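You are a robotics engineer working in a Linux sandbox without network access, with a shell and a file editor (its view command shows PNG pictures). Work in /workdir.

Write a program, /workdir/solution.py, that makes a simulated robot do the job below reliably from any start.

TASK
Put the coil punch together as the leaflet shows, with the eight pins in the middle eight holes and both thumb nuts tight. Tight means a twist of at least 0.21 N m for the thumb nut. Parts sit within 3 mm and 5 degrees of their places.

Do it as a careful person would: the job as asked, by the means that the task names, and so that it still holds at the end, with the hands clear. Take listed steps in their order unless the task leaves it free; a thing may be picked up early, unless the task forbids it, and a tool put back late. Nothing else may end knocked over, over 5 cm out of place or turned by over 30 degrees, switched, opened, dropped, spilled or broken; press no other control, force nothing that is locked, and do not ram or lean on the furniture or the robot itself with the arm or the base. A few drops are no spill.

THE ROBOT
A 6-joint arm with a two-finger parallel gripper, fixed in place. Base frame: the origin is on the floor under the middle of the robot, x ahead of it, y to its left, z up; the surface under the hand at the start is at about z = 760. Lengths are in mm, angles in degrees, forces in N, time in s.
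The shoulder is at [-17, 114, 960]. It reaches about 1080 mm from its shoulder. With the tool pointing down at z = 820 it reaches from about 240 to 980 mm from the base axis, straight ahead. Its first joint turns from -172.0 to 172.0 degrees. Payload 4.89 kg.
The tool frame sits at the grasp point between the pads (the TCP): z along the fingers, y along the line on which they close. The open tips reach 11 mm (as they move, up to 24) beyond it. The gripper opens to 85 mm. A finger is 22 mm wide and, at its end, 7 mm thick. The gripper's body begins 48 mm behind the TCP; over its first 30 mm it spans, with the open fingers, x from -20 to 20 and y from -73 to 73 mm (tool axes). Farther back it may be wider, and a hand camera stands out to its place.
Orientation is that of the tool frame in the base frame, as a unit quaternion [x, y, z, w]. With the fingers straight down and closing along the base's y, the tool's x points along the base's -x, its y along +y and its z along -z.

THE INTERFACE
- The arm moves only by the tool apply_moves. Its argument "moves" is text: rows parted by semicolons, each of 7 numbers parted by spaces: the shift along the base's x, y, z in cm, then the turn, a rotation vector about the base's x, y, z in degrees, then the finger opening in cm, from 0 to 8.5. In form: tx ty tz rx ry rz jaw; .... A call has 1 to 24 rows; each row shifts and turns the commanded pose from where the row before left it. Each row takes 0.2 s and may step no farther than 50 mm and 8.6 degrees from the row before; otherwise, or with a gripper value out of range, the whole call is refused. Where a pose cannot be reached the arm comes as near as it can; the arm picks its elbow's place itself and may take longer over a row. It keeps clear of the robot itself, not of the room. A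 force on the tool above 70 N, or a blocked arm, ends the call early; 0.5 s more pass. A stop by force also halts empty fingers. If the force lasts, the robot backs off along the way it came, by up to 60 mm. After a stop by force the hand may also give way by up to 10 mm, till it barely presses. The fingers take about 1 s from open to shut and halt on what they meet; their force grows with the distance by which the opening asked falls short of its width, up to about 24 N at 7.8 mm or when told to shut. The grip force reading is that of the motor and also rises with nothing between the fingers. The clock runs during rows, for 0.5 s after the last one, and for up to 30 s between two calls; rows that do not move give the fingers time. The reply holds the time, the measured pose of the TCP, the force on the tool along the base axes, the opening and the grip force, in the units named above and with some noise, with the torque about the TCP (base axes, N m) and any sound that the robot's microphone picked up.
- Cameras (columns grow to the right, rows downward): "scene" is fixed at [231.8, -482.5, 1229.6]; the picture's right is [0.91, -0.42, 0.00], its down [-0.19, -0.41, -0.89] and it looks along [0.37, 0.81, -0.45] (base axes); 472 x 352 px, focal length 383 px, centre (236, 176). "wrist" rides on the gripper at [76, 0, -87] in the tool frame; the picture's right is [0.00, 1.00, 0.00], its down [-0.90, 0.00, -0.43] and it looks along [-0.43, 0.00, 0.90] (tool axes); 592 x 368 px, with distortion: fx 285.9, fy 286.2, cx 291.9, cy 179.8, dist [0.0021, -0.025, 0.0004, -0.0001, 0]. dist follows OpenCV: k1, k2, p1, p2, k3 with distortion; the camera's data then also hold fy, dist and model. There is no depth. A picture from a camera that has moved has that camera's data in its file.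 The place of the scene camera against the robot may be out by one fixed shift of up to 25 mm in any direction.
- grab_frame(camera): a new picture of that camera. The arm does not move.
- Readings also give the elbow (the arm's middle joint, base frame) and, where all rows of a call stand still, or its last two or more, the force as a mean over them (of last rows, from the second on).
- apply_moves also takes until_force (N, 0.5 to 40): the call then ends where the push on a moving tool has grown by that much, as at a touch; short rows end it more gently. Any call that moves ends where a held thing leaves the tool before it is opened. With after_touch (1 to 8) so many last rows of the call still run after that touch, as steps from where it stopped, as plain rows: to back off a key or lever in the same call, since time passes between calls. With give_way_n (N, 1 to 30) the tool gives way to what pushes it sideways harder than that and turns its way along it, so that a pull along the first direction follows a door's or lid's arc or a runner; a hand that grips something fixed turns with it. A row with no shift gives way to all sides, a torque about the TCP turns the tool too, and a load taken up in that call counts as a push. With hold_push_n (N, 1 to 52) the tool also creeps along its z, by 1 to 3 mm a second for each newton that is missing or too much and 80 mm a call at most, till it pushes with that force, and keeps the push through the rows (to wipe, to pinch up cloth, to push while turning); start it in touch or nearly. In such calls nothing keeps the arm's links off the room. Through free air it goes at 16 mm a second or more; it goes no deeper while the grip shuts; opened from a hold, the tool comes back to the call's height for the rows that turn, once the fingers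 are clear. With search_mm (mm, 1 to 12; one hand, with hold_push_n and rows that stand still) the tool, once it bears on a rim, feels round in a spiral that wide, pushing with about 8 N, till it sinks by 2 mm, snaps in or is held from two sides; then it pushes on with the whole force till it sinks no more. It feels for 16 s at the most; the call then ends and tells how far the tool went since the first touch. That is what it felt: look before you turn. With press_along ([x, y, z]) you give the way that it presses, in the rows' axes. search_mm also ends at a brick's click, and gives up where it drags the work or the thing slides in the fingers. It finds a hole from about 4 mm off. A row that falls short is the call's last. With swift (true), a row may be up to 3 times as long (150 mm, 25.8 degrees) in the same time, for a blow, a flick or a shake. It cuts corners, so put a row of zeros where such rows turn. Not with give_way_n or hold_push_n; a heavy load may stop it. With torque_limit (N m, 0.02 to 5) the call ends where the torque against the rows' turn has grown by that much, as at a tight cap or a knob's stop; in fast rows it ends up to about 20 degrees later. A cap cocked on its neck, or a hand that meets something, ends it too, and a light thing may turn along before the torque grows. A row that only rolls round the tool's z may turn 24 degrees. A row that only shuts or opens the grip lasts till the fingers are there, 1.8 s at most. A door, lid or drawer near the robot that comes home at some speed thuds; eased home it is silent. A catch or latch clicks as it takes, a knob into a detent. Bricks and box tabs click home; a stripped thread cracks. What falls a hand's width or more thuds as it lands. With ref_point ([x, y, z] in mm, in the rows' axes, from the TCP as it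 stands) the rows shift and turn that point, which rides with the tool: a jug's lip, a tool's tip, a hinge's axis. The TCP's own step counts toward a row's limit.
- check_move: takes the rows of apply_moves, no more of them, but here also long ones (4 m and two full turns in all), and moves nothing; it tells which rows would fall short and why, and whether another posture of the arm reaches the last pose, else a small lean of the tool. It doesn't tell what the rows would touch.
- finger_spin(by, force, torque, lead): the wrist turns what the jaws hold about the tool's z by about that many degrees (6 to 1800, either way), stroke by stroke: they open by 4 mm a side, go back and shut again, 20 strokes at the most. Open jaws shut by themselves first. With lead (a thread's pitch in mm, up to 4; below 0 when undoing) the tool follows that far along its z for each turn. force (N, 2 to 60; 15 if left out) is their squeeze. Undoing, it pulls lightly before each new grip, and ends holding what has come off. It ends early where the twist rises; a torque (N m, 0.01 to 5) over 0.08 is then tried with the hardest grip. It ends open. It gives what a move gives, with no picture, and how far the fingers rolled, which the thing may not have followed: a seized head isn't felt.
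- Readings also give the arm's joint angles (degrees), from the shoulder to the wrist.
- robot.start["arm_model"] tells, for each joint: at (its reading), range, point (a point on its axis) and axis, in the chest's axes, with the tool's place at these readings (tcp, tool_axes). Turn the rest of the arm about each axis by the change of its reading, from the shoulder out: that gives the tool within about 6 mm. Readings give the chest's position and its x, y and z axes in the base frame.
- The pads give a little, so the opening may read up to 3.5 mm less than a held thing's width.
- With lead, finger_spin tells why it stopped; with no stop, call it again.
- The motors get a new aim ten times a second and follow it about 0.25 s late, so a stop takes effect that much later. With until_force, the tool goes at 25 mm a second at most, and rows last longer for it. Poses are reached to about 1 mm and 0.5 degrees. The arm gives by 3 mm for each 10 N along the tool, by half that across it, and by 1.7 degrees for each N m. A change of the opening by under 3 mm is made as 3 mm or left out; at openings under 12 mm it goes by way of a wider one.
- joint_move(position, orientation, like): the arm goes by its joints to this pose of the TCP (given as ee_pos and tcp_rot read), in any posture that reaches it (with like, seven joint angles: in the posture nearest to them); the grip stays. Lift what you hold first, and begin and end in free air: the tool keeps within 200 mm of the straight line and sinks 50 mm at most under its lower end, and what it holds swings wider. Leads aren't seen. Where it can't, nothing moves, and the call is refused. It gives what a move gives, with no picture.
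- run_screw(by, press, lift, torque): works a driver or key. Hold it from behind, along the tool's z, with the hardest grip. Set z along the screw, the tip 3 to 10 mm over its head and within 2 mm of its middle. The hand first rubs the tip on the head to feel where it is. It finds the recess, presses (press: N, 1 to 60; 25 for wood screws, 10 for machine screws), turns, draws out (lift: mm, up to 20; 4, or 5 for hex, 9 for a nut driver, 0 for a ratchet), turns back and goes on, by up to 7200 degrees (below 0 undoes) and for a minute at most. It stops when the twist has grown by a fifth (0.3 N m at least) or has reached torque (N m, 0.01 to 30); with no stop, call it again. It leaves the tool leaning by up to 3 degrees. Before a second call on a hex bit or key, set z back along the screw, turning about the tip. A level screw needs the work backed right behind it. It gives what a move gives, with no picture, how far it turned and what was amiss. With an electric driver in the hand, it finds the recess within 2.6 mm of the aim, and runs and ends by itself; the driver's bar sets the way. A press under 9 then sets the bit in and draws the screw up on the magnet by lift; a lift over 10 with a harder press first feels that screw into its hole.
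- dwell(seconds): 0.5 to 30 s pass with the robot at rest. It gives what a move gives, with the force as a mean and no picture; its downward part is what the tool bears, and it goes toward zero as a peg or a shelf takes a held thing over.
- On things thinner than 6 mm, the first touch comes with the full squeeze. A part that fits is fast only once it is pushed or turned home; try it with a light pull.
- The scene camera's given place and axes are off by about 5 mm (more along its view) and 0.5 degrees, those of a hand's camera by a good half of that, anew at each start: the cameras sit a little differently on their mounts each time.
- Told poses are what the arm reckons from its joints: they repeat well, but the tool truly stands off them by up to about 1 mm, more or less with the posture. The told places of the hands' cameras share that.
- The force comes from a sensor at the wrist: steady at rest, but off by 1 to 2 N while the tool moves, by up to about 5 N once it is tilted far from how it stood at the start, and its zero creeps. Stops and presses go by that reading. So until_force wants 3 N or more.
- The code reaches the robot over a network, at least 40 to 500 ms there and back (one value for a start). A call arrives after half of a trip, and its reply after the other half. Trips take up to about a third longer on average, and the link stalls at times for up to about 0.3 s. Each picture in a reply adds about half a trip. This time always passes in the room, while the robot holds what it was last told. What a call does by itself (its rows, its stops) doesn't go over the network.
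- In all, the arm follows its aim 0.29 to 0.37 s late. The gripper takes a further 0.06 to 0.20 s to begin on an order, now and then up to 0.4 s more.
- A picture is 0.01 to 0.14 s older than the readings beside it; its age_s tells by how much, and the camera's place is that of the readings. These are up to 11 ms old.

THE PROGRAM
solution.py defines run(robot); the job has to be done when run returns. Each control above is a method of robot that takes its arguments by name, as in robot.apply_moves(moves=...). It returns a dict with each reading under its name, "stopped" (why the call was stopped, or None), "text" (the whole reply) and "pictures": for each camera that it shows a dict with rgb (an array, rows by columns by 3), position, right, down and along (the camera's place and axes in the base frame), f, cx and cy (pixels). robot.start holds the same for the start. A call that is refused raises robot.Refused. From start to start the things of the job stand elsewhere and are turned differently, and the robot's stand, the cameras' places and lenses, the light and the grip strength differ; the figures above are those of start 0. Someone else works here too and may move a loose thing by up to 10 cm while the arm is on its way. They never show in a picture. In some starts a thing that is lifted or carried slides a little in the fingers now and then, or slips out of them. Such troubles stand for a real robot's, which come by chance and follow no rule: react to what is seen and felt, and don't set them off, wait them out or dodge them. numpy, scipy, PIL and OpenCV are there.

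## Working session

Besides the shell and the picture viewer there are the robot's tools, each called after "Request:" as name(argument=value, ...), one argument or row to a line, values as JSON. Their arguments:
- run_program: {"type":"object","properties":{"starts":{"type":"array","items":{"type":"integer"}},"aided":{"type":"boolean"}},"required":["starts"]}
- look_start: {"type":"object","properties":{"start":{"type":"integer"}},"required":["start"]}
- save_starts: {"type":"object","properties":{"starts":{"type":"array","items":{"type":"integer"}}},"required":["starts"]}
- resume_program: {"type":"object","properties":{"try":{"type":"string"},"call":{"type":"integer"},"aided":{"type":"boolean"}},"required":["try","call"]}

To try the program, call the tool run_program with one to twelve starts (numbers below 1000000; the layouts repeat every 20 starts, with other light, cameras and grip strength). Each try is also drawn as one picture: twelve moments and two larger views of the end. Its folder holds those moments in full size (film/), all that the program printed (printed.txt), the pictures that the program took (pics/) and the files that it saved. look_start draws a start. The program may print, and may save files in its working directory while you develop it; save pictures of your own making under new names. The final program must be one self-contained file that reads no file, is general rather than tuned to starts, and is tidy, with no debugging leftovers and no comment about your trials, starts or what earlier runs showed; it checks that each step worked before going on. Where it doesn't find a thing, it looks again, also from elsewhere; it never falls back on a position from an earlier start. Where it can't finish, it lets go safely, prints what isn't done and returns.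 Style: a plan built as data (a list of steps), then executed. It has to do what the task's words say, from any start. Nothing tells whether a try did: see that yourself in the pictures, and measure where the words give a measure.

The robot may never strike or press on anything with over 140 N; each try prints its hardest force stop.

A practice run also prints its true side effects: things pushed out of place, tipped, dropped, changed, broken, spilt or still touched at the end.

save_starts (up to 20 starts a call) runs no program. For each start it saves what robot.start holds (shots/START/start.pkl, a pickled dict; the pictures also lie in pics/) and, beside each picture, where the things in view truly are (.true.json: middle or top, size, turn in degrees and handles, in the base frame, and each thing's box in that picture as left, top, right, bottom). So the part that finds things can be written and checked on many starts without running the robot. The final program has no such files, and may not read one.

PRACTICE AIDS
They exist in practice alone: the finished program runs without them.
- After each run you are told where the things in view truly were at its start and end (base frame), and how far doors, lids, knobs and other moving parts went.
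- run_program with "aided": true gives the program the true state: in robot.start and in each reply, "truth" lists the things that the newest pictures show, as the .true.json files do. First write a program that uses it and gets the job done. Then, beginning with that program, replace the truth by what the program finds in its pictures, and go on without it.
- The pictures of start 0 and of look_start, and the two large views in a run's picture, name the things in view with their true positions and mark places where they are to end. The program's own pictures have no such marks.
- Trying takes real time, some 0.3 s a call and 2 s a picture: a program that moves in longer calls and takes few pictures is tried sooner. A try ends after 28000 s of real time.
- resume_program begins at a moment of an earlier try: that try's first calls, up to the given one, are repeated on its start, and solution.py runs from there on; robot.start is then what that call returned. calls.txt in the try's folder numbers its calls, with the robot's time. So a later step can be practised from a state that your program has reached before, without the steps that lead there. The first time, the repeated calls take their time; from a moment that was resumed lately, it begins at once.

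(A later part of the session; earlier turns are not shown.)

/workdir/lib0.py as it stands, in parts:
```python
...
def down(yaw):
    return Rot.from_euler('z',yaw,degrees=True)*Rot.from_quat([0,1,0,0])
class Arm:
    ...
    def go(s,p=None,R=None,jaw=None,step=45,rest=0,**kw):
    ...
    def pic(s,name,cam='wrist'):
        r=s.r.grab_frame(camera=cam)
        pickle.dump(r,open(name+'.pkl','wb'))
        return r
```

Request:
run_program(
  starts=[0],
  aided=true,
)

```text
start 0: the program ran to its end; ended at 20 s after 20 calls; force stops 0; side effects: none; picture: runs/003_start0/film.png
truly, at the start (base frame, mm): punch base middle [603.0, 352.0, 823.0], turned 41.0 degrees; chip tray middle [783.0, 71.0, 775.0], turned -87.0 degrees; paper stop middle [465.0, 135.0, 770.0], turned -8.0 degrees; stripper plate middle [566.0, 625.0, 777.0], turned -58.0 degrees; pin carrier middle [622.0, 659.0, 780.0], turned -58.0 degrees; pressure bar middle [677.0, 693.0, 784.0], turned -58.0 degrees; punch pin middle [620.0, 133.0, 790.0], turned -93.0 degrees; punch pin middle [619.0, 103.0, 790.0], turned -93.0 degrees; punch pin middle [617.0, 73.0, 790.0], turned -93.0 degrees; punch pin middle [615.0, 43.0, 790.0], turned -93.0 degrees; punch pin middle [656.0, 131.0, 790.0], turned -93.0 degrees; punch pin middle [655.0, 101.0, 790.0], turned -93.0 degrees; punch pin middle [653.0, 71.0, 790.0], turned -93.0 degrees; punch pin middle [651.0, 41.0, 790.0], turned -93.0 degrees; die spring middle [551.0, 112.0, 772.0], turned 6.0 degrees; die spring middle [439.0, 15.0, 772.0], turned -79.0 degrees
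truly, at the end (base frame, mm): punch base middle [603.0, 352.0, 823.0], turned 41.0 degrees; chip tray middle [783.0, 71.0, 775.0], turned -87.0 degrees; paper stop middle [465.0, 135.0, 770.0], turned -8.0 degrees; stripper plate middle [566.0, 625.0, 777.0], turned -58.0 degrees; pin carrier middle [622.0, 659.0, 780.0], turned -58.0 degrees; pressure bar middle [677.0, 693.0, 784.0], turned -58.0 degrees; punch pin middle [620.0, 133.0, 790.0], turned -93.0 degrees; punch pin middle [619.0, 103.0, 790.0], turned -93.0 degrees; punch pin middle [617.0, 73.0, 790.0], turned -93.0 degrees; punch pin middle [615.0, 43.0, 790.0], turned -93.0 degrees; punch pin middle [656.0, 131.0, 790.0], turned -93.0 degrees; punch pin middle [655.0, 101.0, 790.0], turned -93.0 degrees; punch pin middle [653.0, 71.0, 790.0], turned -93.0 degrees; punch pin middle [651.0, 41.0, 790.0], turned -93.0 degrees; die spring middle [551.0, 112.0, 772.0], turned 6.0 degrees; die spring middle [439.0, 15.0, 772.0], turned -79.0 degrees
dict_keys(['stopped', 'text', 'time_s', 'ee_pos', 'tcp_rot', 'wrist_force', 'wrist_torque', 'width', 'finger_force', 'joint angles', 'elbow', 'chest position', 'chest axes', 'truth', 'pictures', 'arm_model'])
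time_s: 1.9
ee_pos: [600.0, 459.8, 1100.6]
tcp_rot: [0.001, 0.924, 0.002, 0.382]
wrist_force: [0.2, 0.5, -1.6]
wrist_torque: [0.0, -0.21, -0.14]
width: 85.1
finger_force: 0.0
joint angles: [38.1, 18.5, 0.0, 94.6, 151.2, 115.7, 29.1]
elbow: [162.0, 88.1, 1363.1]
joints allow a turn about the tool's z of: [140.0, -200.0]
chest position: [0.2, 0.0, 960.0]
chest axes: [[1.0, 0.0, 0.0], [0.0, 1.0, 0.0], [0.0, 0.0, 1.0]]
dict_keys(['stopped', 'text', 'time_s', 'ee_pos', 'tcp_rot', 'wrist_force', 'wrist_torque', 'width', 'finger_force', 'joint angles', 'elbow', "joints allow a turn about the tool's z of", 'chest position', 'chest axes', 'truth', 'pictures']) dict_keys([])
taken
```

```bash
cd /workdir; ls -R runs/003_start0 | head -80; cat runs/003_start0/calls.txt | cut -c1-200; python3 - <<'E'
import pickle,numpy as np,glob
from PIL import Image
fs=sorted(glob.glob('runs/003_start0/**/leaf*.pkl',recursive=True));print(fs)
ims=[pickle.load(open(f,'rb'))['pictures']['wrist']['rgb'][::-1,::-1] for f in fs]
Image.fromarray(np.vstack([np.hstack(ims[i*3:i*3+3]) for i in range(3)])).save('v/leaf.png')
E
```

```text
runs/003_start0:
calls.txt
film
film.png
leaf0.pkl
leaf1.pkl
leaf2.pkl
leaf3.pkl
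leaf4.pkl
leaf5.pkl
leaf6.pkl
leaf7.pkl
leaf8.pkl
pics
printed.txt
solution.py

runs/003_start0/film:
00_0s.png
01_0s.png
02_6s.png
03_6s.png
04_6s.png
05_12s.png
06_12s.png
07_17s.png
08_17s.png
09_17s.png
10_20s.png
11_20s.png

runs/003_start0/pics:
000_scene.json
000_scene.png
000_wrist.json
000_wrist.png
003_wrist.json
003_wrist.png
006_wrist.json
006_wrist.png
008_wrist.json
008_wrist.png
010_wrist.json
010_wrist.png
012_wrist.json
012_wrist.png
015_wrist.json
015_wrist.png
017_wrist.json
017_wrist.png
019_wrist.json
019_wrist.png
022_wrist.json
022_wrist.png
1 1.9 s apply_moves
2 4.3 s apply_moves
3 4.3 s grab_frame
4 5.7 s apply_moves
5 5.7 s grab_frame
6 7.0 s apply_moves
7 7.1 s grab_frame
8 8.8 s apply_moves
9 8.9 s grab_frame
10 10.2 s apply_moves
11 10.2 s grab_frame
12 11.5 s apply_moves
13 11.6 s grab_frame
14 13.4 s apply_moves
15 13.5 s grab_frame
16 14.9 s apply_moves
17 15.0 s grab_frame
18 17.2 s apply_moves
19 17.2 s grab_frame
20 20.4 s apply_moves
['runs/003_start0/leaf0.pkl', 'runs/003_start0/leaf1.pkl', 'runs/003_start0/leaf2.pkl', 'runs/003_start0/leaf3.pkl', 'runs/003_start0/leaf4.pkl', 'runs/003_start0/leaf5.pkl', 'runs/003_start0/leaf6.pkl', 'runs/003_start0/leaf7.pkl', 'runs/003_start0/leaf8.pkl']
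```

View /workdir/v/leaf.png

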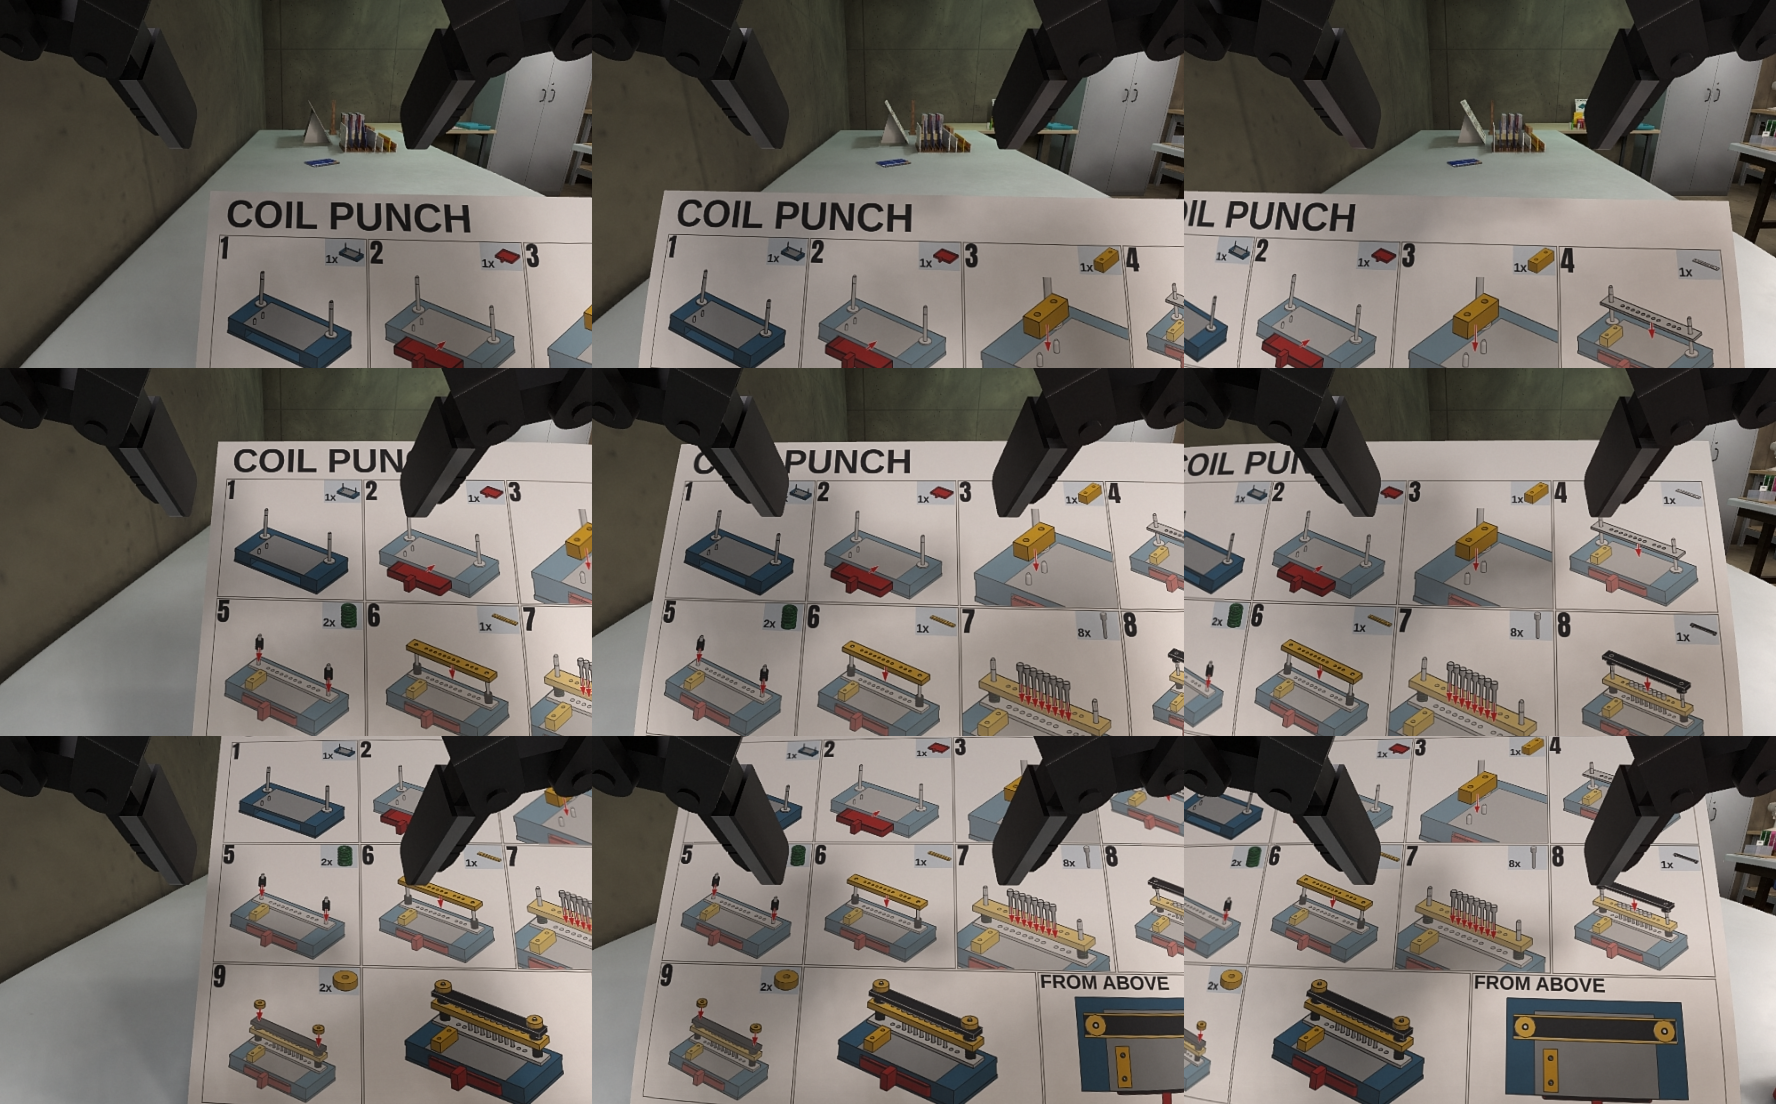

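```bash
cd /workdir; cat >> lib0.py <<'E'
CAM=np.array([76,0,-87.])
def look(a,name,pt,dist,yaw=0,tilt=0,pitch=0.0):
    """camera at dist from pt; pt lies `pitch` deg above the picture centre; tool tilted by tilt about its y"""
    R=down(yaw)*Rot.from_euler('y',tilt,degrees=True)
    ang=np.radians(25.5-pitch)
    d=R.apply([-np.sin(ang),0,np.cos(ang)])
    p=np.array(pt)-d*dist-R.apply(CAM)
    if np.linalg.norm(p-a.p)>60:
        z=max(p[2],a.p[2],930)
        a.go([a.p[0],a.p[1],z]); a.go([p[0],p[1],z],R)
    r=a.go(p,R,rest=1)
    print(name,p.round(),r['ee_pos'])
    return a.pic(name)
E
cat lib0.py > solution.py; cat >> solution.py <<'E'
def run(robot):
    a=Arm(robot)
    look(a,'base0',[700,161,795],260,0,0,20)
    look(a,'base1',[700,161,795],260,90,0,20)
    look(a,'base2',[700,161,795],260,-90,0,20)
    look(a,'base3',[700,161,795],260,0,25,10)
    look(a,'base4',[650,161,780],200,0,-40,15)
    look(a,'base5',[730,261,840],150,0,-40,15)
    look(a,'base6',[670,230,800],150,0,-30,15)
    look(a,'pins0',[736,-68,815],140,0,0,20)
    look(a,'pins1',[720,-68,800],140,0,-40,15)
    look(a,'stop0',[484,-203,780],130,21,0,20)
    look(a,'spr0',[538,204,775],130,0,0,20)
    look(a,'spr1',[538,204,775],130,0,-30,20)
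    look(a,'bars0',[630,497,780],170,10,0,20)
    look(a,'bars1',[600,497,780],190,10,-35,20)
    look(a,'pbar0',[814,421,780],190,-5,0,20)
    look(a,'pbar1',[814,421,780],190,-5,-20,15)
    look(a,'tray0',[1010,-80,780],220,0,-15,15)
    look(a,'tray1',[1010,-80,780],220,0,-45,15)
    look(a,'nut0',[632,-20,775],130,0,0,20)
    look(a,'nut1',[585,-70,775],130,0,-30,20)
E
```

```text
(no output)
```

Request:
run_program(
  starts=[1],
  aided=true,
)

```text
start 1: the program ran to its end; ended at 93 s after 76 calls; force stops 0; side effects: none; picture: runs/004_start1/film.png
truly, at the start (base frame, mm): punch base middle [700.0, 161.0, 823.0], turned -90.0 degrees; chip tray middle [1010.0, -80.0, 775.0], turned 37.0 degrees; paper stop middle [484.0, -203.0, 770.0], turned -69.0 degrees; stripper plate middle [598.0, 491.0, 777.0], turned -80.0 degrees; pin carrier middle [662.0, 503.0, 780.0], turned -80.0 degrees; pressure bar middle [814.0, 421.0, 770.0], turned 85.0 degrees; punch pin middle [715.0, -25.0, 790.0], turned -85.0 degrees; punch pin middle [718.0, -55.0, 790.0], turned -85.0 degrees; punch pin middle [721.0, -85.0, 790.0], turned -85.0 degrees; punch pin middle [724.0, -115.0, 790.0], turned -85.0 degrees; punch pin middle [751.0, -22.0, 790.0], turned -85.0 degrees; punch pin middle [754.0, -52.0, 790.0], turned -85.0 degrees; punch pin middle [757.0, -82.0, 790.0], turned -85.0 degrees; punch pin middle [759.0, -111.0, 790.0], turned -85.0 degrees; die spring middle [595.0, 200.0, 772.0], turned -130.0 degrees; die spring middle [538.0, 204.0, 772.0], turned -106.0 degrees
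truly, at the end (base frame, mm): punch base middle [700.0, 161.0, 823.0], turned -90.0 degrees; chip tray middle [1010.0, -80.0, 775.0], turned 37.0 degrees; paper stop middle [484.0, -203.0, 770.0], turned -69.0 degrees; stripper plate middle [598.0, 491.0, 777.0], turned -80.0 degrees; pressure bar middle [814.0, 421.0, 770.0], turned 85.0 degrees; punch pin middle [715.0, -25.0, 790.0], turned -85.0 degrees; punch pin middle [718.0, -55.0, 790.0], turned -85.0 degrees; punch pin middle [721.0, -85.0, 790.0], turned -85.0 degrees; punch pin middle [724.0, -115.0, 790.0], turned -85.0 degrees; punch pin middle [751.0, -22.0, 790.0], turned -85.0 degrees; punch pin middle [754.0, -52.0, 790.0], turned -85.0 degrees; punch pin middle [757.0, -82.0, 790.0], turned -85.0 degrees; punch pin middle [759.0, -111.0, 790.0], turned -85.0 degrees; die spring middle [595.0, 200.0, 772.0], turned -130.0 degrees; die spring middle [538.0, 204.0, 772.0], turned -106.0 degrees; thumb nut middle [640.0, -8.0, 767.0], turned -120.0 degrees
base0 [751. 161. 967.] [751.2, 161.3, 967.1]
base1 [700. 212. 967.] [699.2, 212.4, 966.8]
base2 [700. 110. 967.] [699.2, 112.2, 966.7]
base3 [775. 161. 940.] [774.7, 162.9, 940.7]
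base4 [610. 161. 889.] [609.5, 163.5, 890.0]
base5 [728. 261. 918.] [728.1, 263.2, 918.0]
base6 [682. 230. 877.] [681.2, 232.5, 877.3]
pins0 [799. -68. 867.] [798.6, -65.7, 868.1]
pins1 [726. -68. 871.] [725.8, -65.2, 871.3]
stop0 [ 543. -180.  822.] [543.0, -177.5, 822.8]
spr0 [602. 204. 817.] [601.8, 206.7, 818.0]
spr1 [572. 204. 843.] [572.2, 206.4, 844.1]
bars0 [689. 507. 862.] [688.6, 509.8, 862.7]
bars1 [589. 495. 897.] [588.0, 497.4, 897.4]
pbar0 [872. 416. 882.] [860.6, 420.7, 882.8]
pbar1 [819. 421. 888.] [808.1, 425.6, 888.4]
tray0 [1011.  -80.  914.] [999.9, -74.6, 914.7]
tray1 [944. -80. 897.] [932.8, -75.1, 896.9]
nut0 [696. -20. 817.] [684.4, -15.0, 818.0]
nut1 [619. -70. 843.] [607.6, -65.4, 843.7]
```

```bash
cd /workdir; cat > sheet.py <<'E'
import pickle,numpy as np,sys,cv2
from PIL import Image
d=sys.argv[1]; sc=float(sys.argv[2]); nc=int(sys.argv[3]); ims=[]
for n in sys.argv[4:]:
    im=np.ascontiguousarray(list(pickle.load(open(f'{d}/{n}.pkl','rb'))['pictures'].values())[0]['rgb'])
    im=cv2.resize(im,None,fx=sc,fy=sc,interpolation=cv2.INTER_CUBIC)
    cv2.putText(im,n,(5,20),0,0.6,(255,0,0),2); ims.append(im)
while len(ims)%nc: ims.append(ims[0]*0)
Image.fromarray(np.vstack([np.hstack(ims[i:i+nc]) for i in range(0,len(ims),nc)])).save('v/s.png')
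E
python3 sheet.py runs/004_start1 1.5 2 base0 base1 base3 base4 base5 base6
```

```text
(no output)
```

View /workdir/v/s.png

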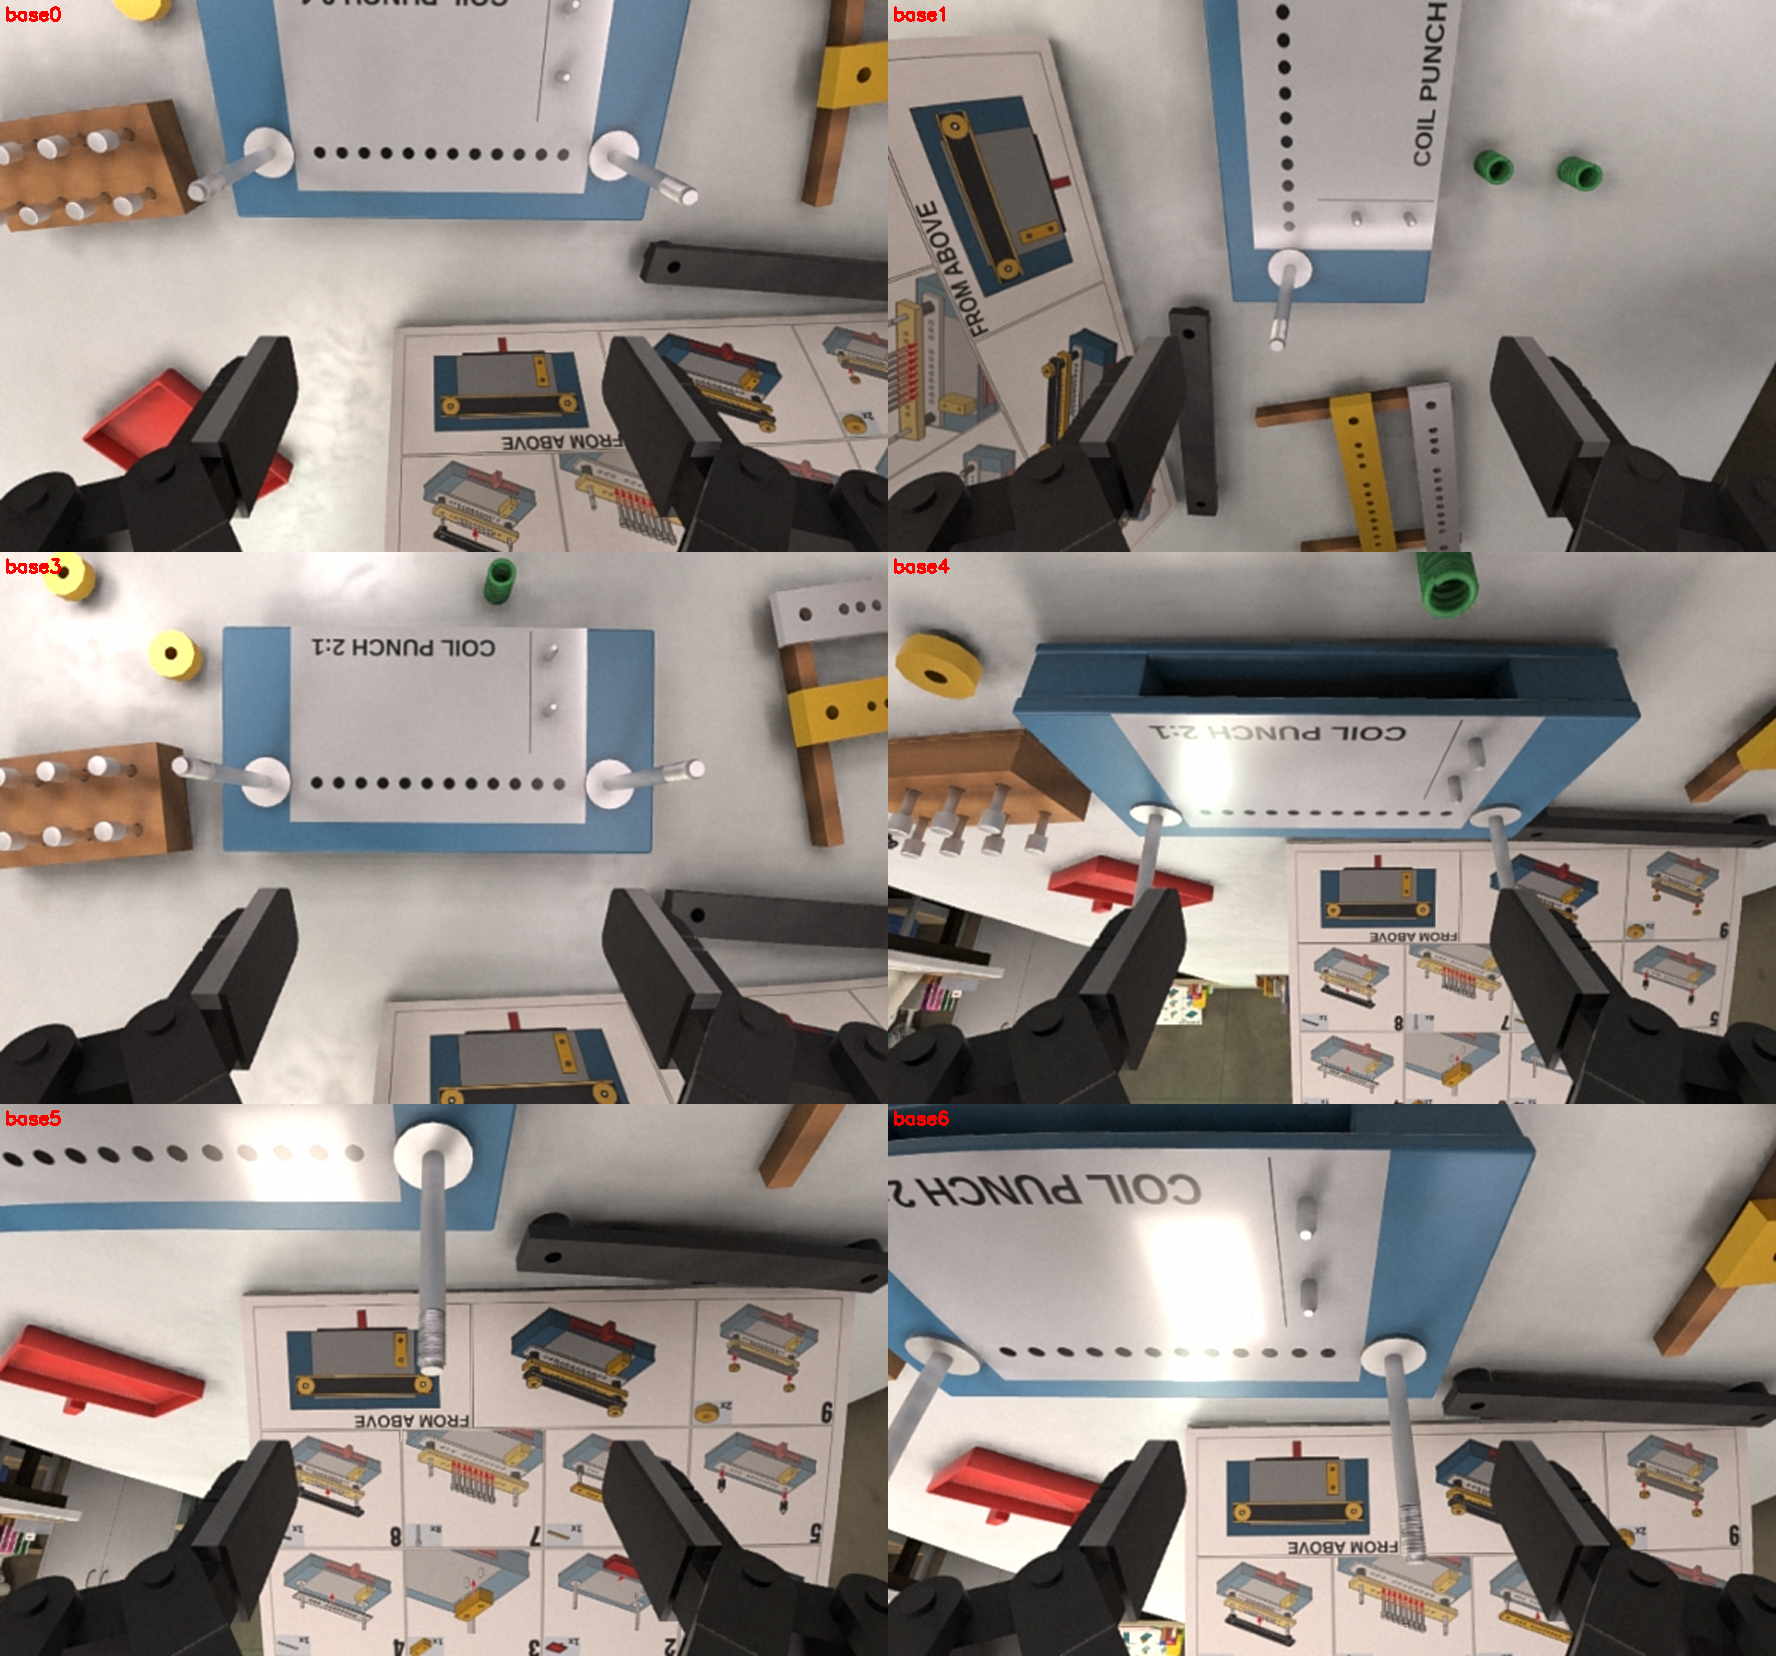

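```bash
cd /workdir; python3 sheet.py runs/004_start1 1.5 2 pins0 pins1 stop0 spr1 bars0 bars1; cp v/s.png v/s1.png;  python3 sheet.py runs/004_start1 1.5 2 pbar0 pbar1 tray0 tray1 nut0 nut1
```

```text
(no output)
```

View /workdir/v/s1.png

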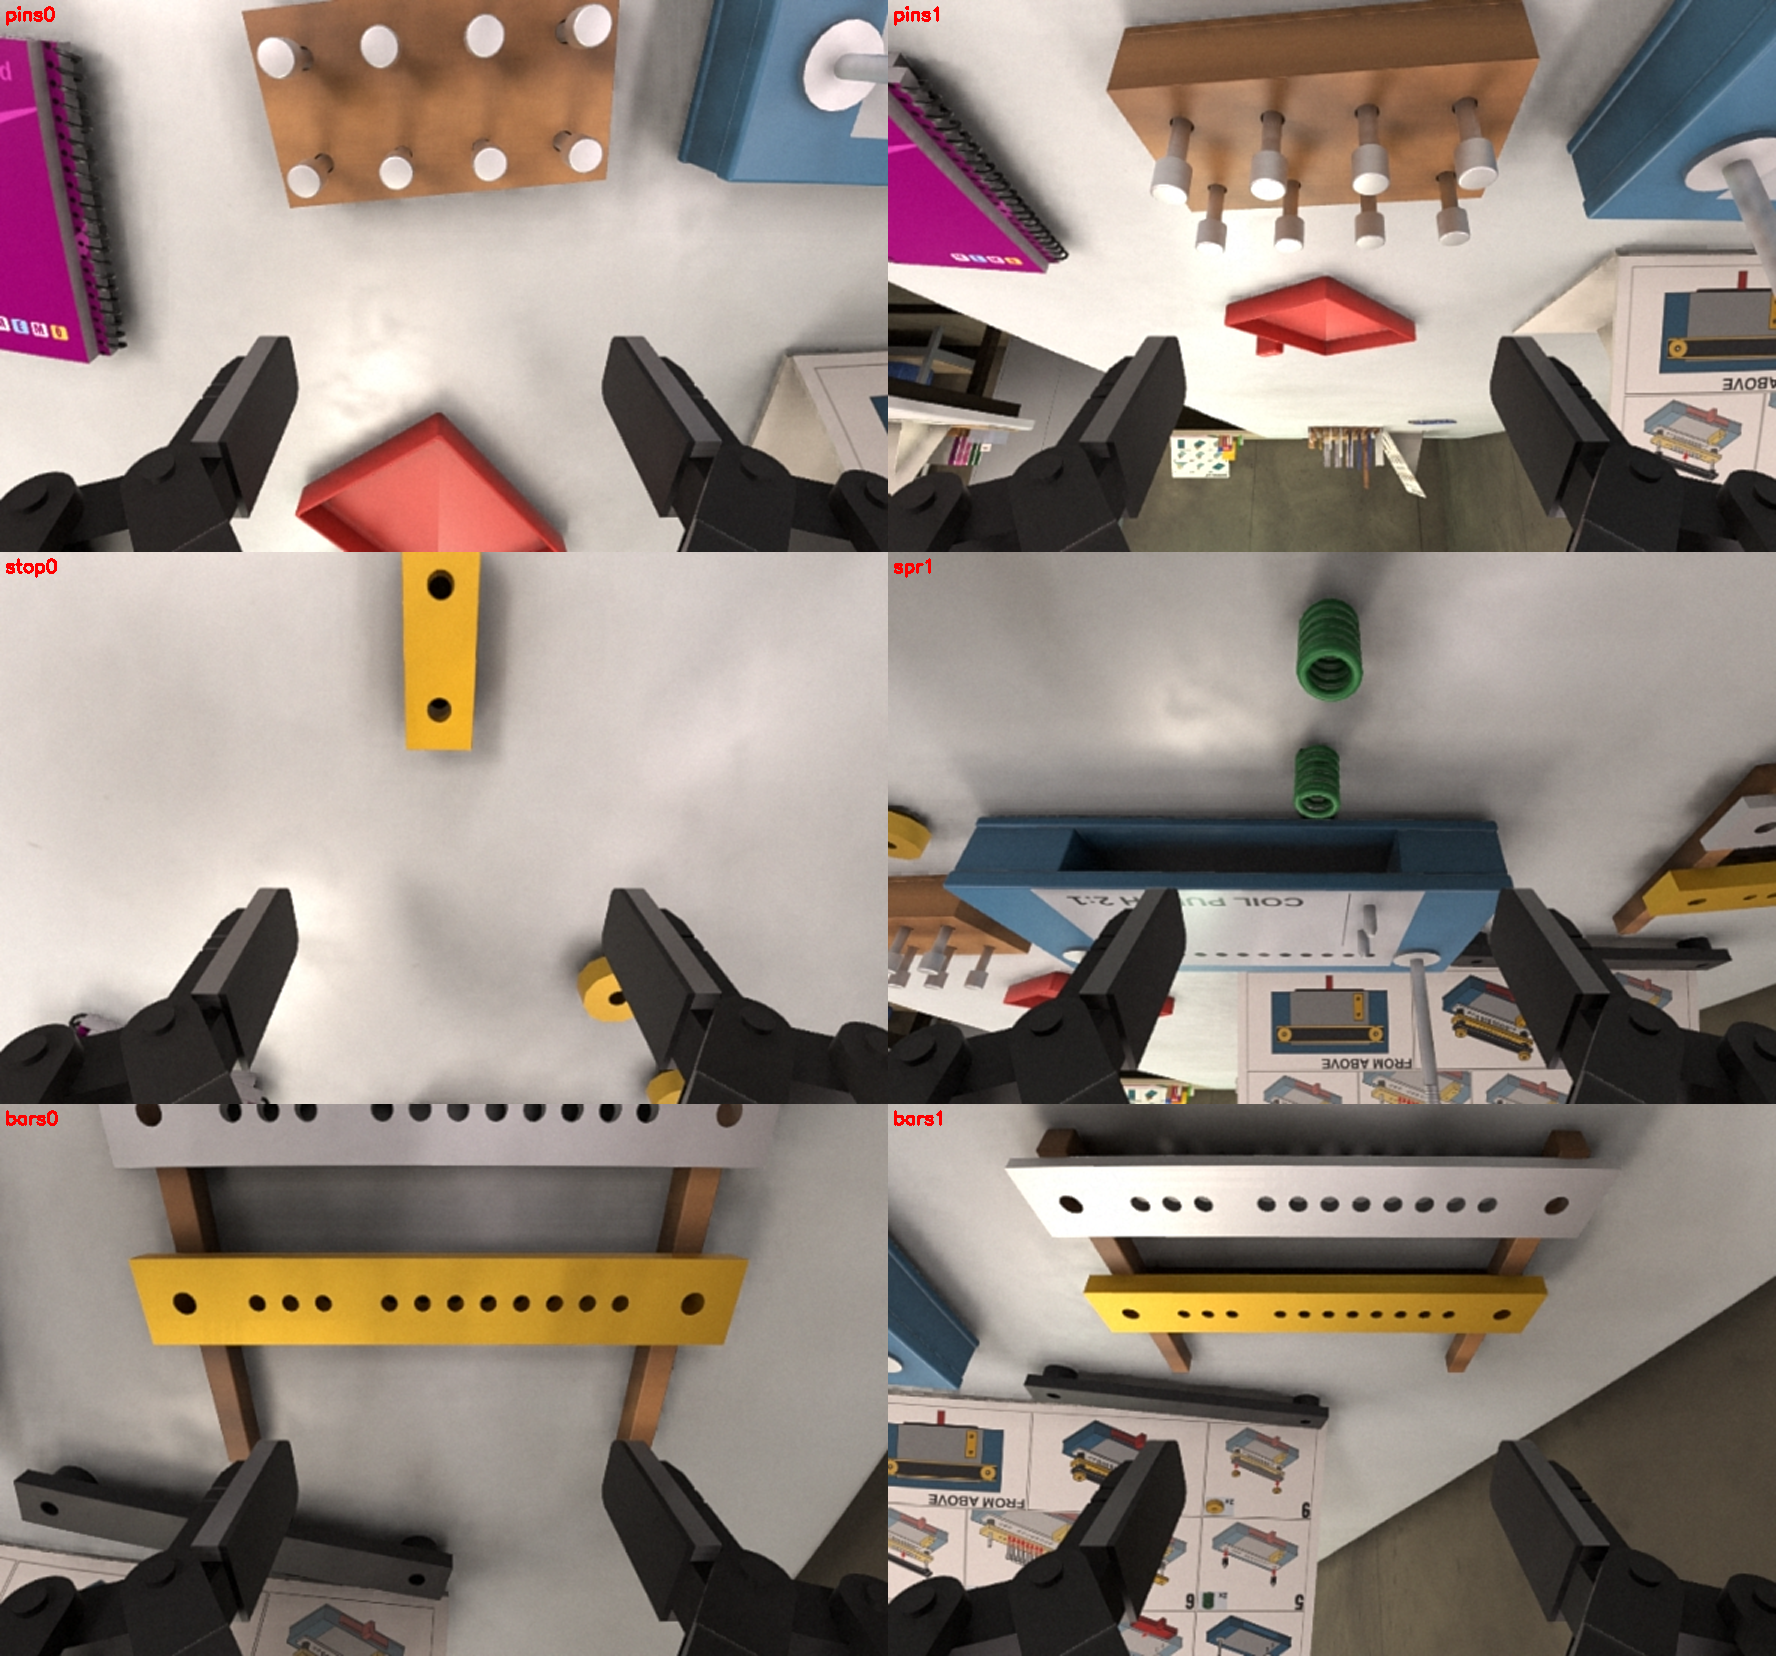

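View /workdir/v/s.png

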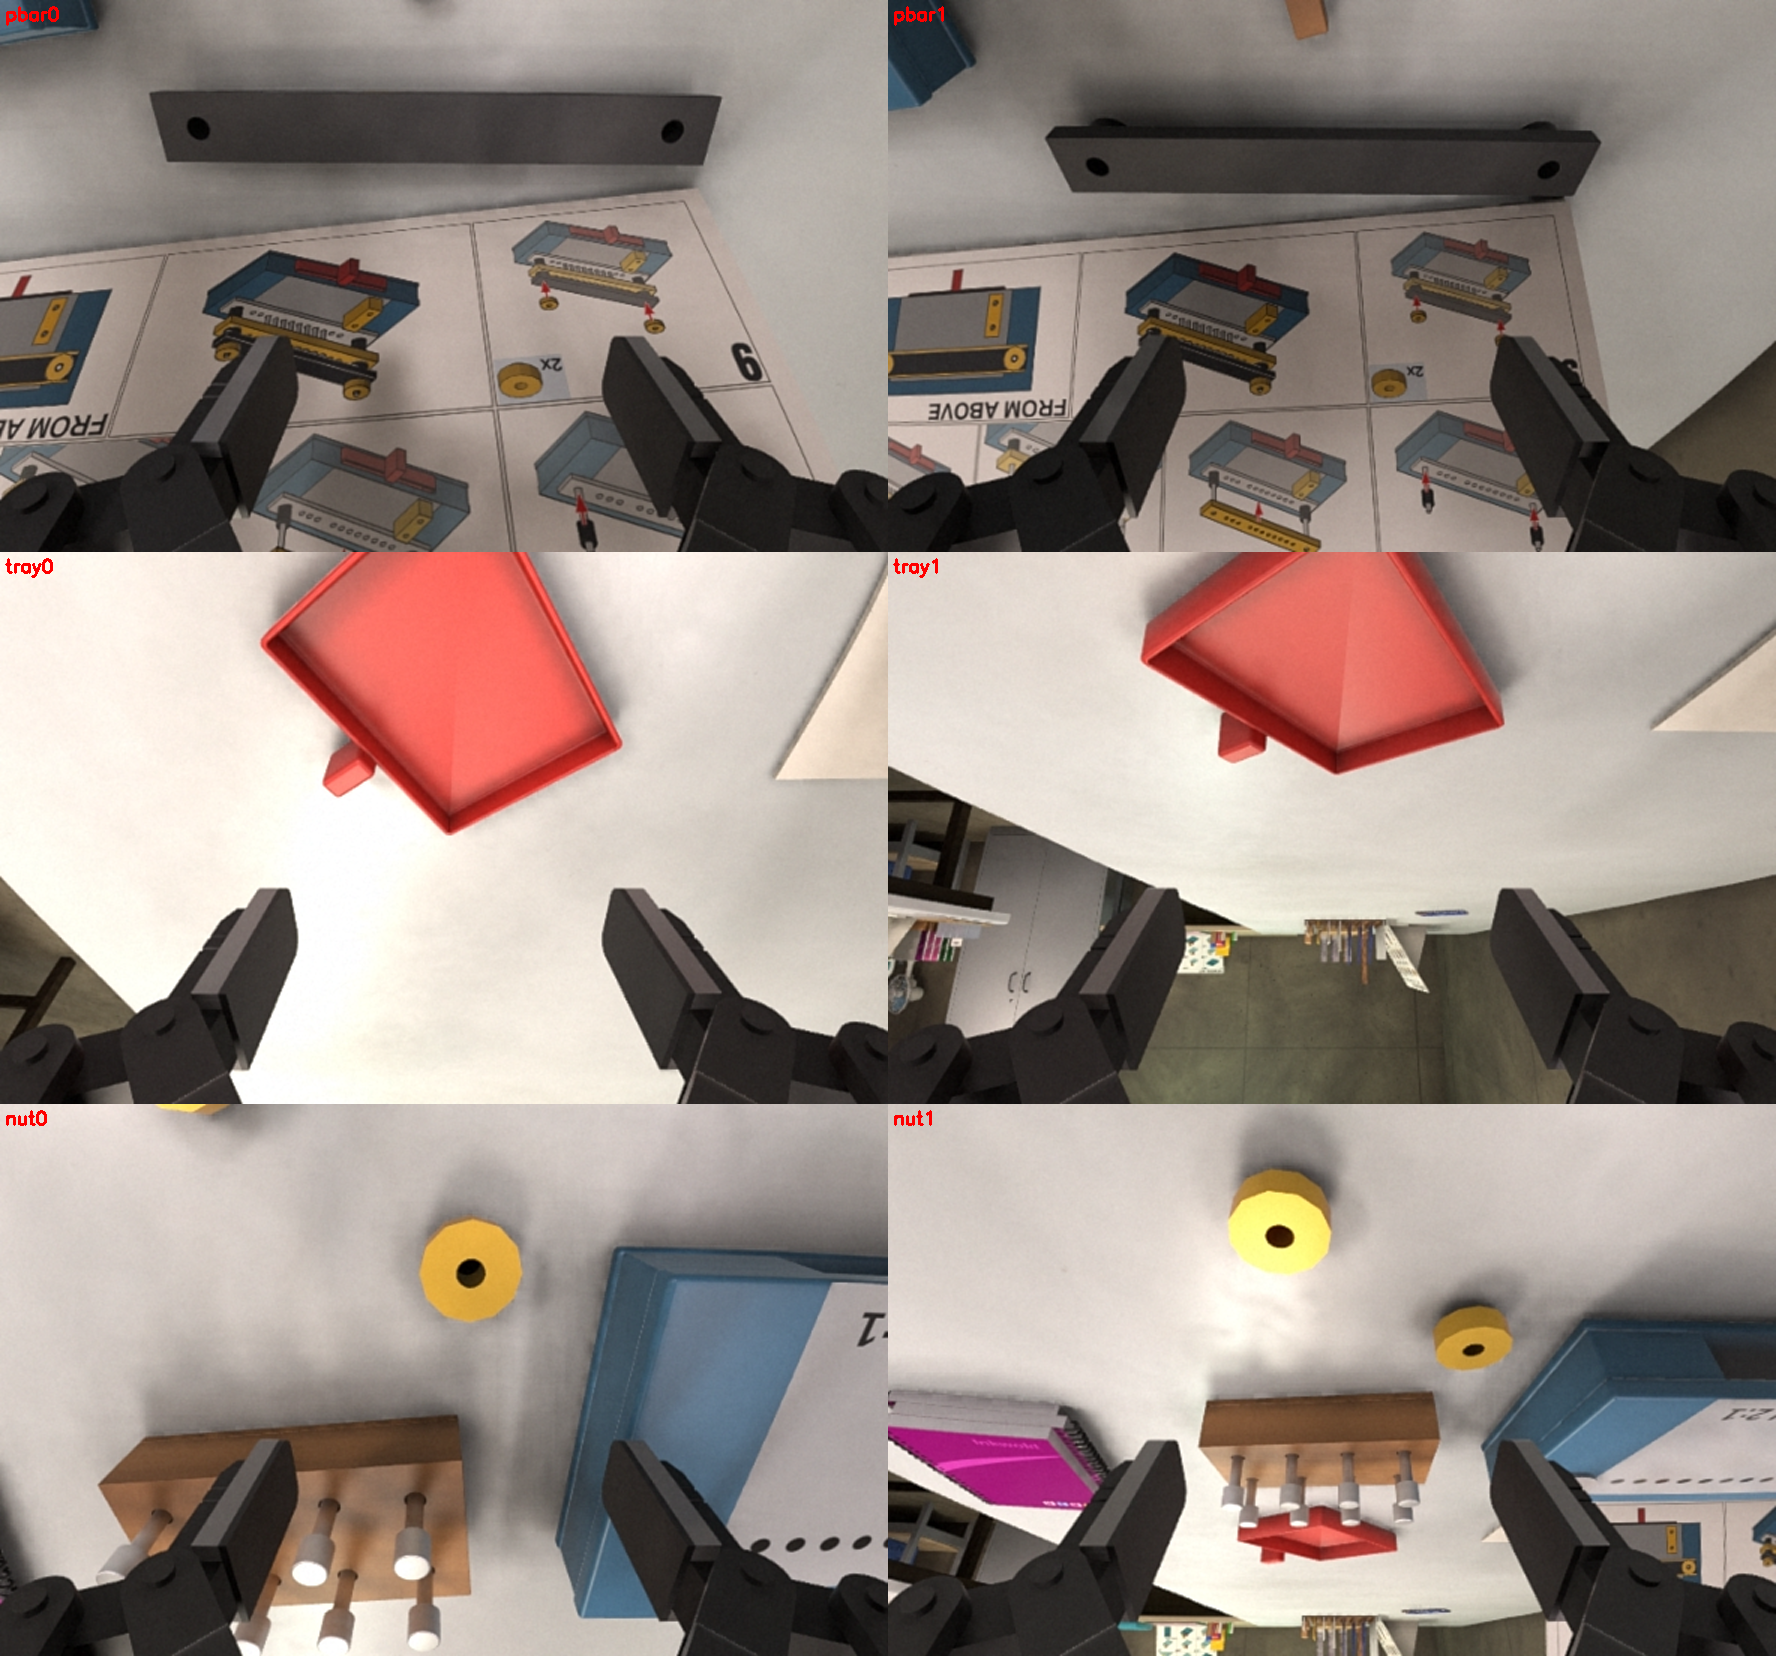

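```bash
cd /workdir; cat lib0.py > solution.py; cat >> solution.py <<'E'
def show(t,r): print(t,r['time_s'],r['ee_pos'],r['tcp_rot'],r['wrist_force'],r['width'],r['finger_force'],r['joint angles'],r['stopped'])
def run(robot):
    a=Arm(robot)
    print(robot.start['pictures']['scene']['position'], robot.start['arm_model'])
    for i in range(3): show('still',robot.apply_moves(moves='0 0 0 0 0 0 8.5'))
    for i in range(4): show('x+0.2mm',robot.apply_moves(moves='0.02 0 0 0 0 0 8.5'))
    for i in range(2): show('fast',robot.apply_moves(moves=';'.join(['0 %f 0 0 0 0 8.5'%(4.9*(1-2*i))]*6))); show('still',robot.apply_moves(moves='0 0 0 0 0 0 8.5'))
    for i in range(2): show('rot',robot.apply_moves(moves=';'.join(['0 0 0 0 0 %f 8.5'%(23*(1-2*i))]*6))); show('still',robot.apply_moves(moves='0 0 0 0 0 0 8.5'))
    print(robot.check_move(moves='45 0 -20 0 0 0 8.5; 5 0 0 0 0 0 8.5; 0 0 0 0 -30 0 8.5'))
    a.p=np.array(robot.apply_moves(moves='0 0 0 0 0 0 8.5')['ee_pos'])
    sc=robot.start['pictures']['scene']
    c=np.array(sc['position'])+np.array(sc['along'])*330
    p=c+[0,0,-20]; print(p)
    base=np.degrees(np.arctan2(sc['right'][1],sc['right'][0]))
    a.go([p[0],p[1],a.p[2]],down(base)); show('at',a.go(p))
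    a.pic('g0','scene'); a.pic('w85')
    for w in (60,40,20,0):
        show('w',a.go(jaw=w,rest=4)); a.pic('w%d'%w)
    a.pic('g1','scene')
    a.go(R=down(base+90),jaw=12,rest=3);a.pic('g2','scene')
    a.go(jaw=45,rest=4);a.pic('g3','scene')
    a.go(jaw=85,rest=4);a.pic('g4','scene')
    a.go(p+[0,0,-90],down(base),rest=4);a.pic('g5','scene')
E
```

```text
(no output)
```

Request:
run_program(
  starts=[1],
)

```text
start 1: the program ran to its end; ended at 47 s after 38 calls; force stops 0; side effects: none; picture: runs/005_start1/film.png
truly, at the start (base frame, mm): punch base middle [700.0, 161.0, 823.0], turned -90.0 degrees; chip tray middle [1010.0, -80.0, 775.0], turned 37.0 degrees; paper stop middle [484.0, -203.0, 770.0], turned -69.0 degrees; stripper plate middle [598.0, 491.0, 777.0], turned -80.0 degrees; pin carrier middle [662.0, 503.0, 780.0], turned -80.0 degrees; pressure bar middle [814.0, 421.0, 770.0], turned 85.0 degrees; punch pin middle [715.0, -25.0, 790.0], turned -85.0 degrees; punch pin middle [718.0, -55.0, 790.0], turned -85.0 degrees; punch pin middle [721.0, -85.0, 790.0], turned -85.0 degrees; punch pin middle [724.0, -115.0, 790.0], turned -85.0 degrees; punch pin middle [751.0, -22.0, 790.0], turned -85.0 degrees; punch pin middle [754.0, -52.0, 790.0], turned -85.0 degrees; punch pin middle [757.0, -82.0, 790.0], turned -85.0 degrees; punch pin middle [759.0, -111.0, 790.0], turned -85.0 degrees; die spring middle [595.0, 200.0, 772.0], turned -130.0 degrees; die spring middle [538.0, 204.0, 772.0], turned -106.0 degrees
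truly, at the end (base frame, mm): punch base middle [700.0, 161.0, 823.0], turned -90.0 degrees; chip tray middle [1010.0, -80.0, 775.0], turned 37.0 degrees; paper stop middle [484.0, -203.0, 770.0], turned -69.0 degrees; stripper plate middle [598.0, 491.0, 777.0], turned -80.0 degrees; pin carrier middle [662.0, 503.0, 780.0], turned -80.0 degrees; punch pin middle [721.0, -85.0, 790.0], turned -85.0 degrees; punch pin middle [724.0, -115.0, 790.0], turned -85.0 degrees; punch pin middle [751.0, -22.0, 790.0], turned -85.0 degrees; punch pin middle [754.0, -52.0, 790.0], turned -85.0 degrees; punch pin middle [757.0, -82.0, 790.0], turned -85.0 degrees; punch pin middle [759.0, -111.0, 790.0], turned -85.0 degrees; die spring middle [595.0, 200.0, 772.0], turned -130.0 degrees; die spring middle [538.0, 204.0, 772.0], turned -106.0 degrees; thumb nut middle [640.0, -8.0, 767.0], turned -120.0 degrees; thumb nut middle [585.0, -82.0, 767.0], turned -82.0 degrees; purple notebook middle [779.0, -276.0, 778.0], turned 80.0 degrees
3, 1027.0] [0.001, 1.0, 0.0, 0.0] [0.0, 0.1, -0.1] 85.0 0.0 [-14.5, 1.0, 0.0, 106.1, 107.2, 90.0, -14.3] None
x+0.2mm 5.6 [560.2, 9.3, 1027.0] [0.001, 1.0, 0.0, 0.0] [0.2, 0.3, -0.2] 85.0 0.2 [-14.5, 1.0, 0.0, 106.1, 107.2, 90.0, -14.3] None
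x+0.2mm 6.5 [561.2, 8.8, 1027.1] [0.001, 1.0, 0.0, 0.0] [-0.3, 0.2, 0.0] 85.0 0.2 [-14.5, 1.2, 0.0, 106.0, 107.2, 90.0, -14.3] None
fast 9.3 [561.6, 302.3, 1027.8] [0.001, 1.0, 0.0, 0.0] [-0.4, -0.1, -0.1] 85.0 0.0 [17.8, 12.6, 0.0, 93.0, 105.6, 90.0, 18.0] None
still 11.2 [560.8, 303.9, 1027.5] [0.001, 1.0, 0.0, 0.0] [-0.1, 0.3, 0.2] 85.0 0.1 [18.0, 12.6, 0.0, 93.0, 105.6, 90.0, 18.2] None
fast 13.1 [560.8, 9.4, 1027.2] [0.001, 1.0, 0.002, 0.0] [0.0, 0.3, -0.3] 85.0 0.1 [-14.5, 1.0, 0.0, 106.1, 107.1, 89.8, -14.4] None
still 14.1 [560.8, 9.7, 1027.1] [0.001, 1.0, 0.0, 0.0] [0.2, 0.4, -0.1] 85.0 0.1 [-14.4, 1.1, 0.0, 106.1, 107.1, 90.0, -14.3] None
rot 16.0 [561.4, 9.6, 1027.1] [0.933, -0.36, -0.001, 0.001] [-0.1, 0.1, -0.2] 85.0 0.0 [-14.4, 1.2, 0.0, 105.9, 107.0, 90.1, -152.2] None
still 16.9 [561.4, 9.5, 1027.2] [0.933, -0.361, -0.001, 0.0] [0.1, 0.0, 0.2] 85.0 0.0 [-14.4, 1.2, 0.0, 105.9, 107.0, 90.1, -152.0] None
rot 18.8 [561.4, 9.6, 1027.4] [0.002, 1.0, 0.0, 0.001] [0.0, 0.2, 0.1] 85.0 0.0 [-14.4, 1.1, 0.0, 106.0, 107.3, 90.0, -14.2] None
still 19.8 [561.4, 9.5, 1027.3] [0.0, 1.0, 0.0, 0.001] [0.0, 0.3, -0.1] 85.0 0.1 [-14.4, 1.1, 0.0, 106.0, 107.2, 90.0, -14.4] None
{'stopped': None, 'text': 'would fall short: row 1, 2, 3 (row 1: joint 3 at its end (1 is at the shoulder); short by 36.0 mm and 0.0 degrees; another posture of the arm reaches the last pose)', 'would fall short': 'row 1, 2, 3 (row 1: joint 3 at its end (1 is at the shoulder); short by 36.0 mm and 0.0 degrees; another posture of the arm reaches the last pose)', 'pictures': {}}
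[ 514.377 -393.99   985.301]
at 24.4 [513.9, -393.7, 985.4] [0.195, 0.981, 0.0, -0.001] [0.1, 0.2, -0.1] 85.0 0.0 [-53.8, 16.4, 0.0, 94.6, 110.9, 90.1, -31.3] None
w 26.8 [513.9, -393.6, 985.4] [0.195, 0.981, 0.0, 0.0] [0.0, 0.1, 0.3] 60.5 0.1 [-53.8, 16.4, 0.0, 94.6, 111.0, 90.0, -31.3] None
w 29.0 [513.9, -393.6, 985.4] [0.195, 0.981, 0.0, 0.0] [0.0, 0.4, 0.4] 39.9 0.1 [-53.8, 16.4, 0.0, 94.6, 111.0, 90.0, -31.3] None
w 31.3 [513.9, -393.6, 985.4] [0.195, 0.981, 0.0, 0.0] [0.1, 0.1, 0.4] 19.9 0.2 [-53.8, 16.4, 0.0, 94.6, 111.0, 90.0, -31.3] None
w 33.6 [513.9, -393.6, 985.4] [0.195, 0.981, 0.0, 0.0] [-0.1, 0.2, 0.4] 0.0 16.7 [-53.8, 16.4, 0.0, 94.6, 111.0, 90.0, -31.3] None
```

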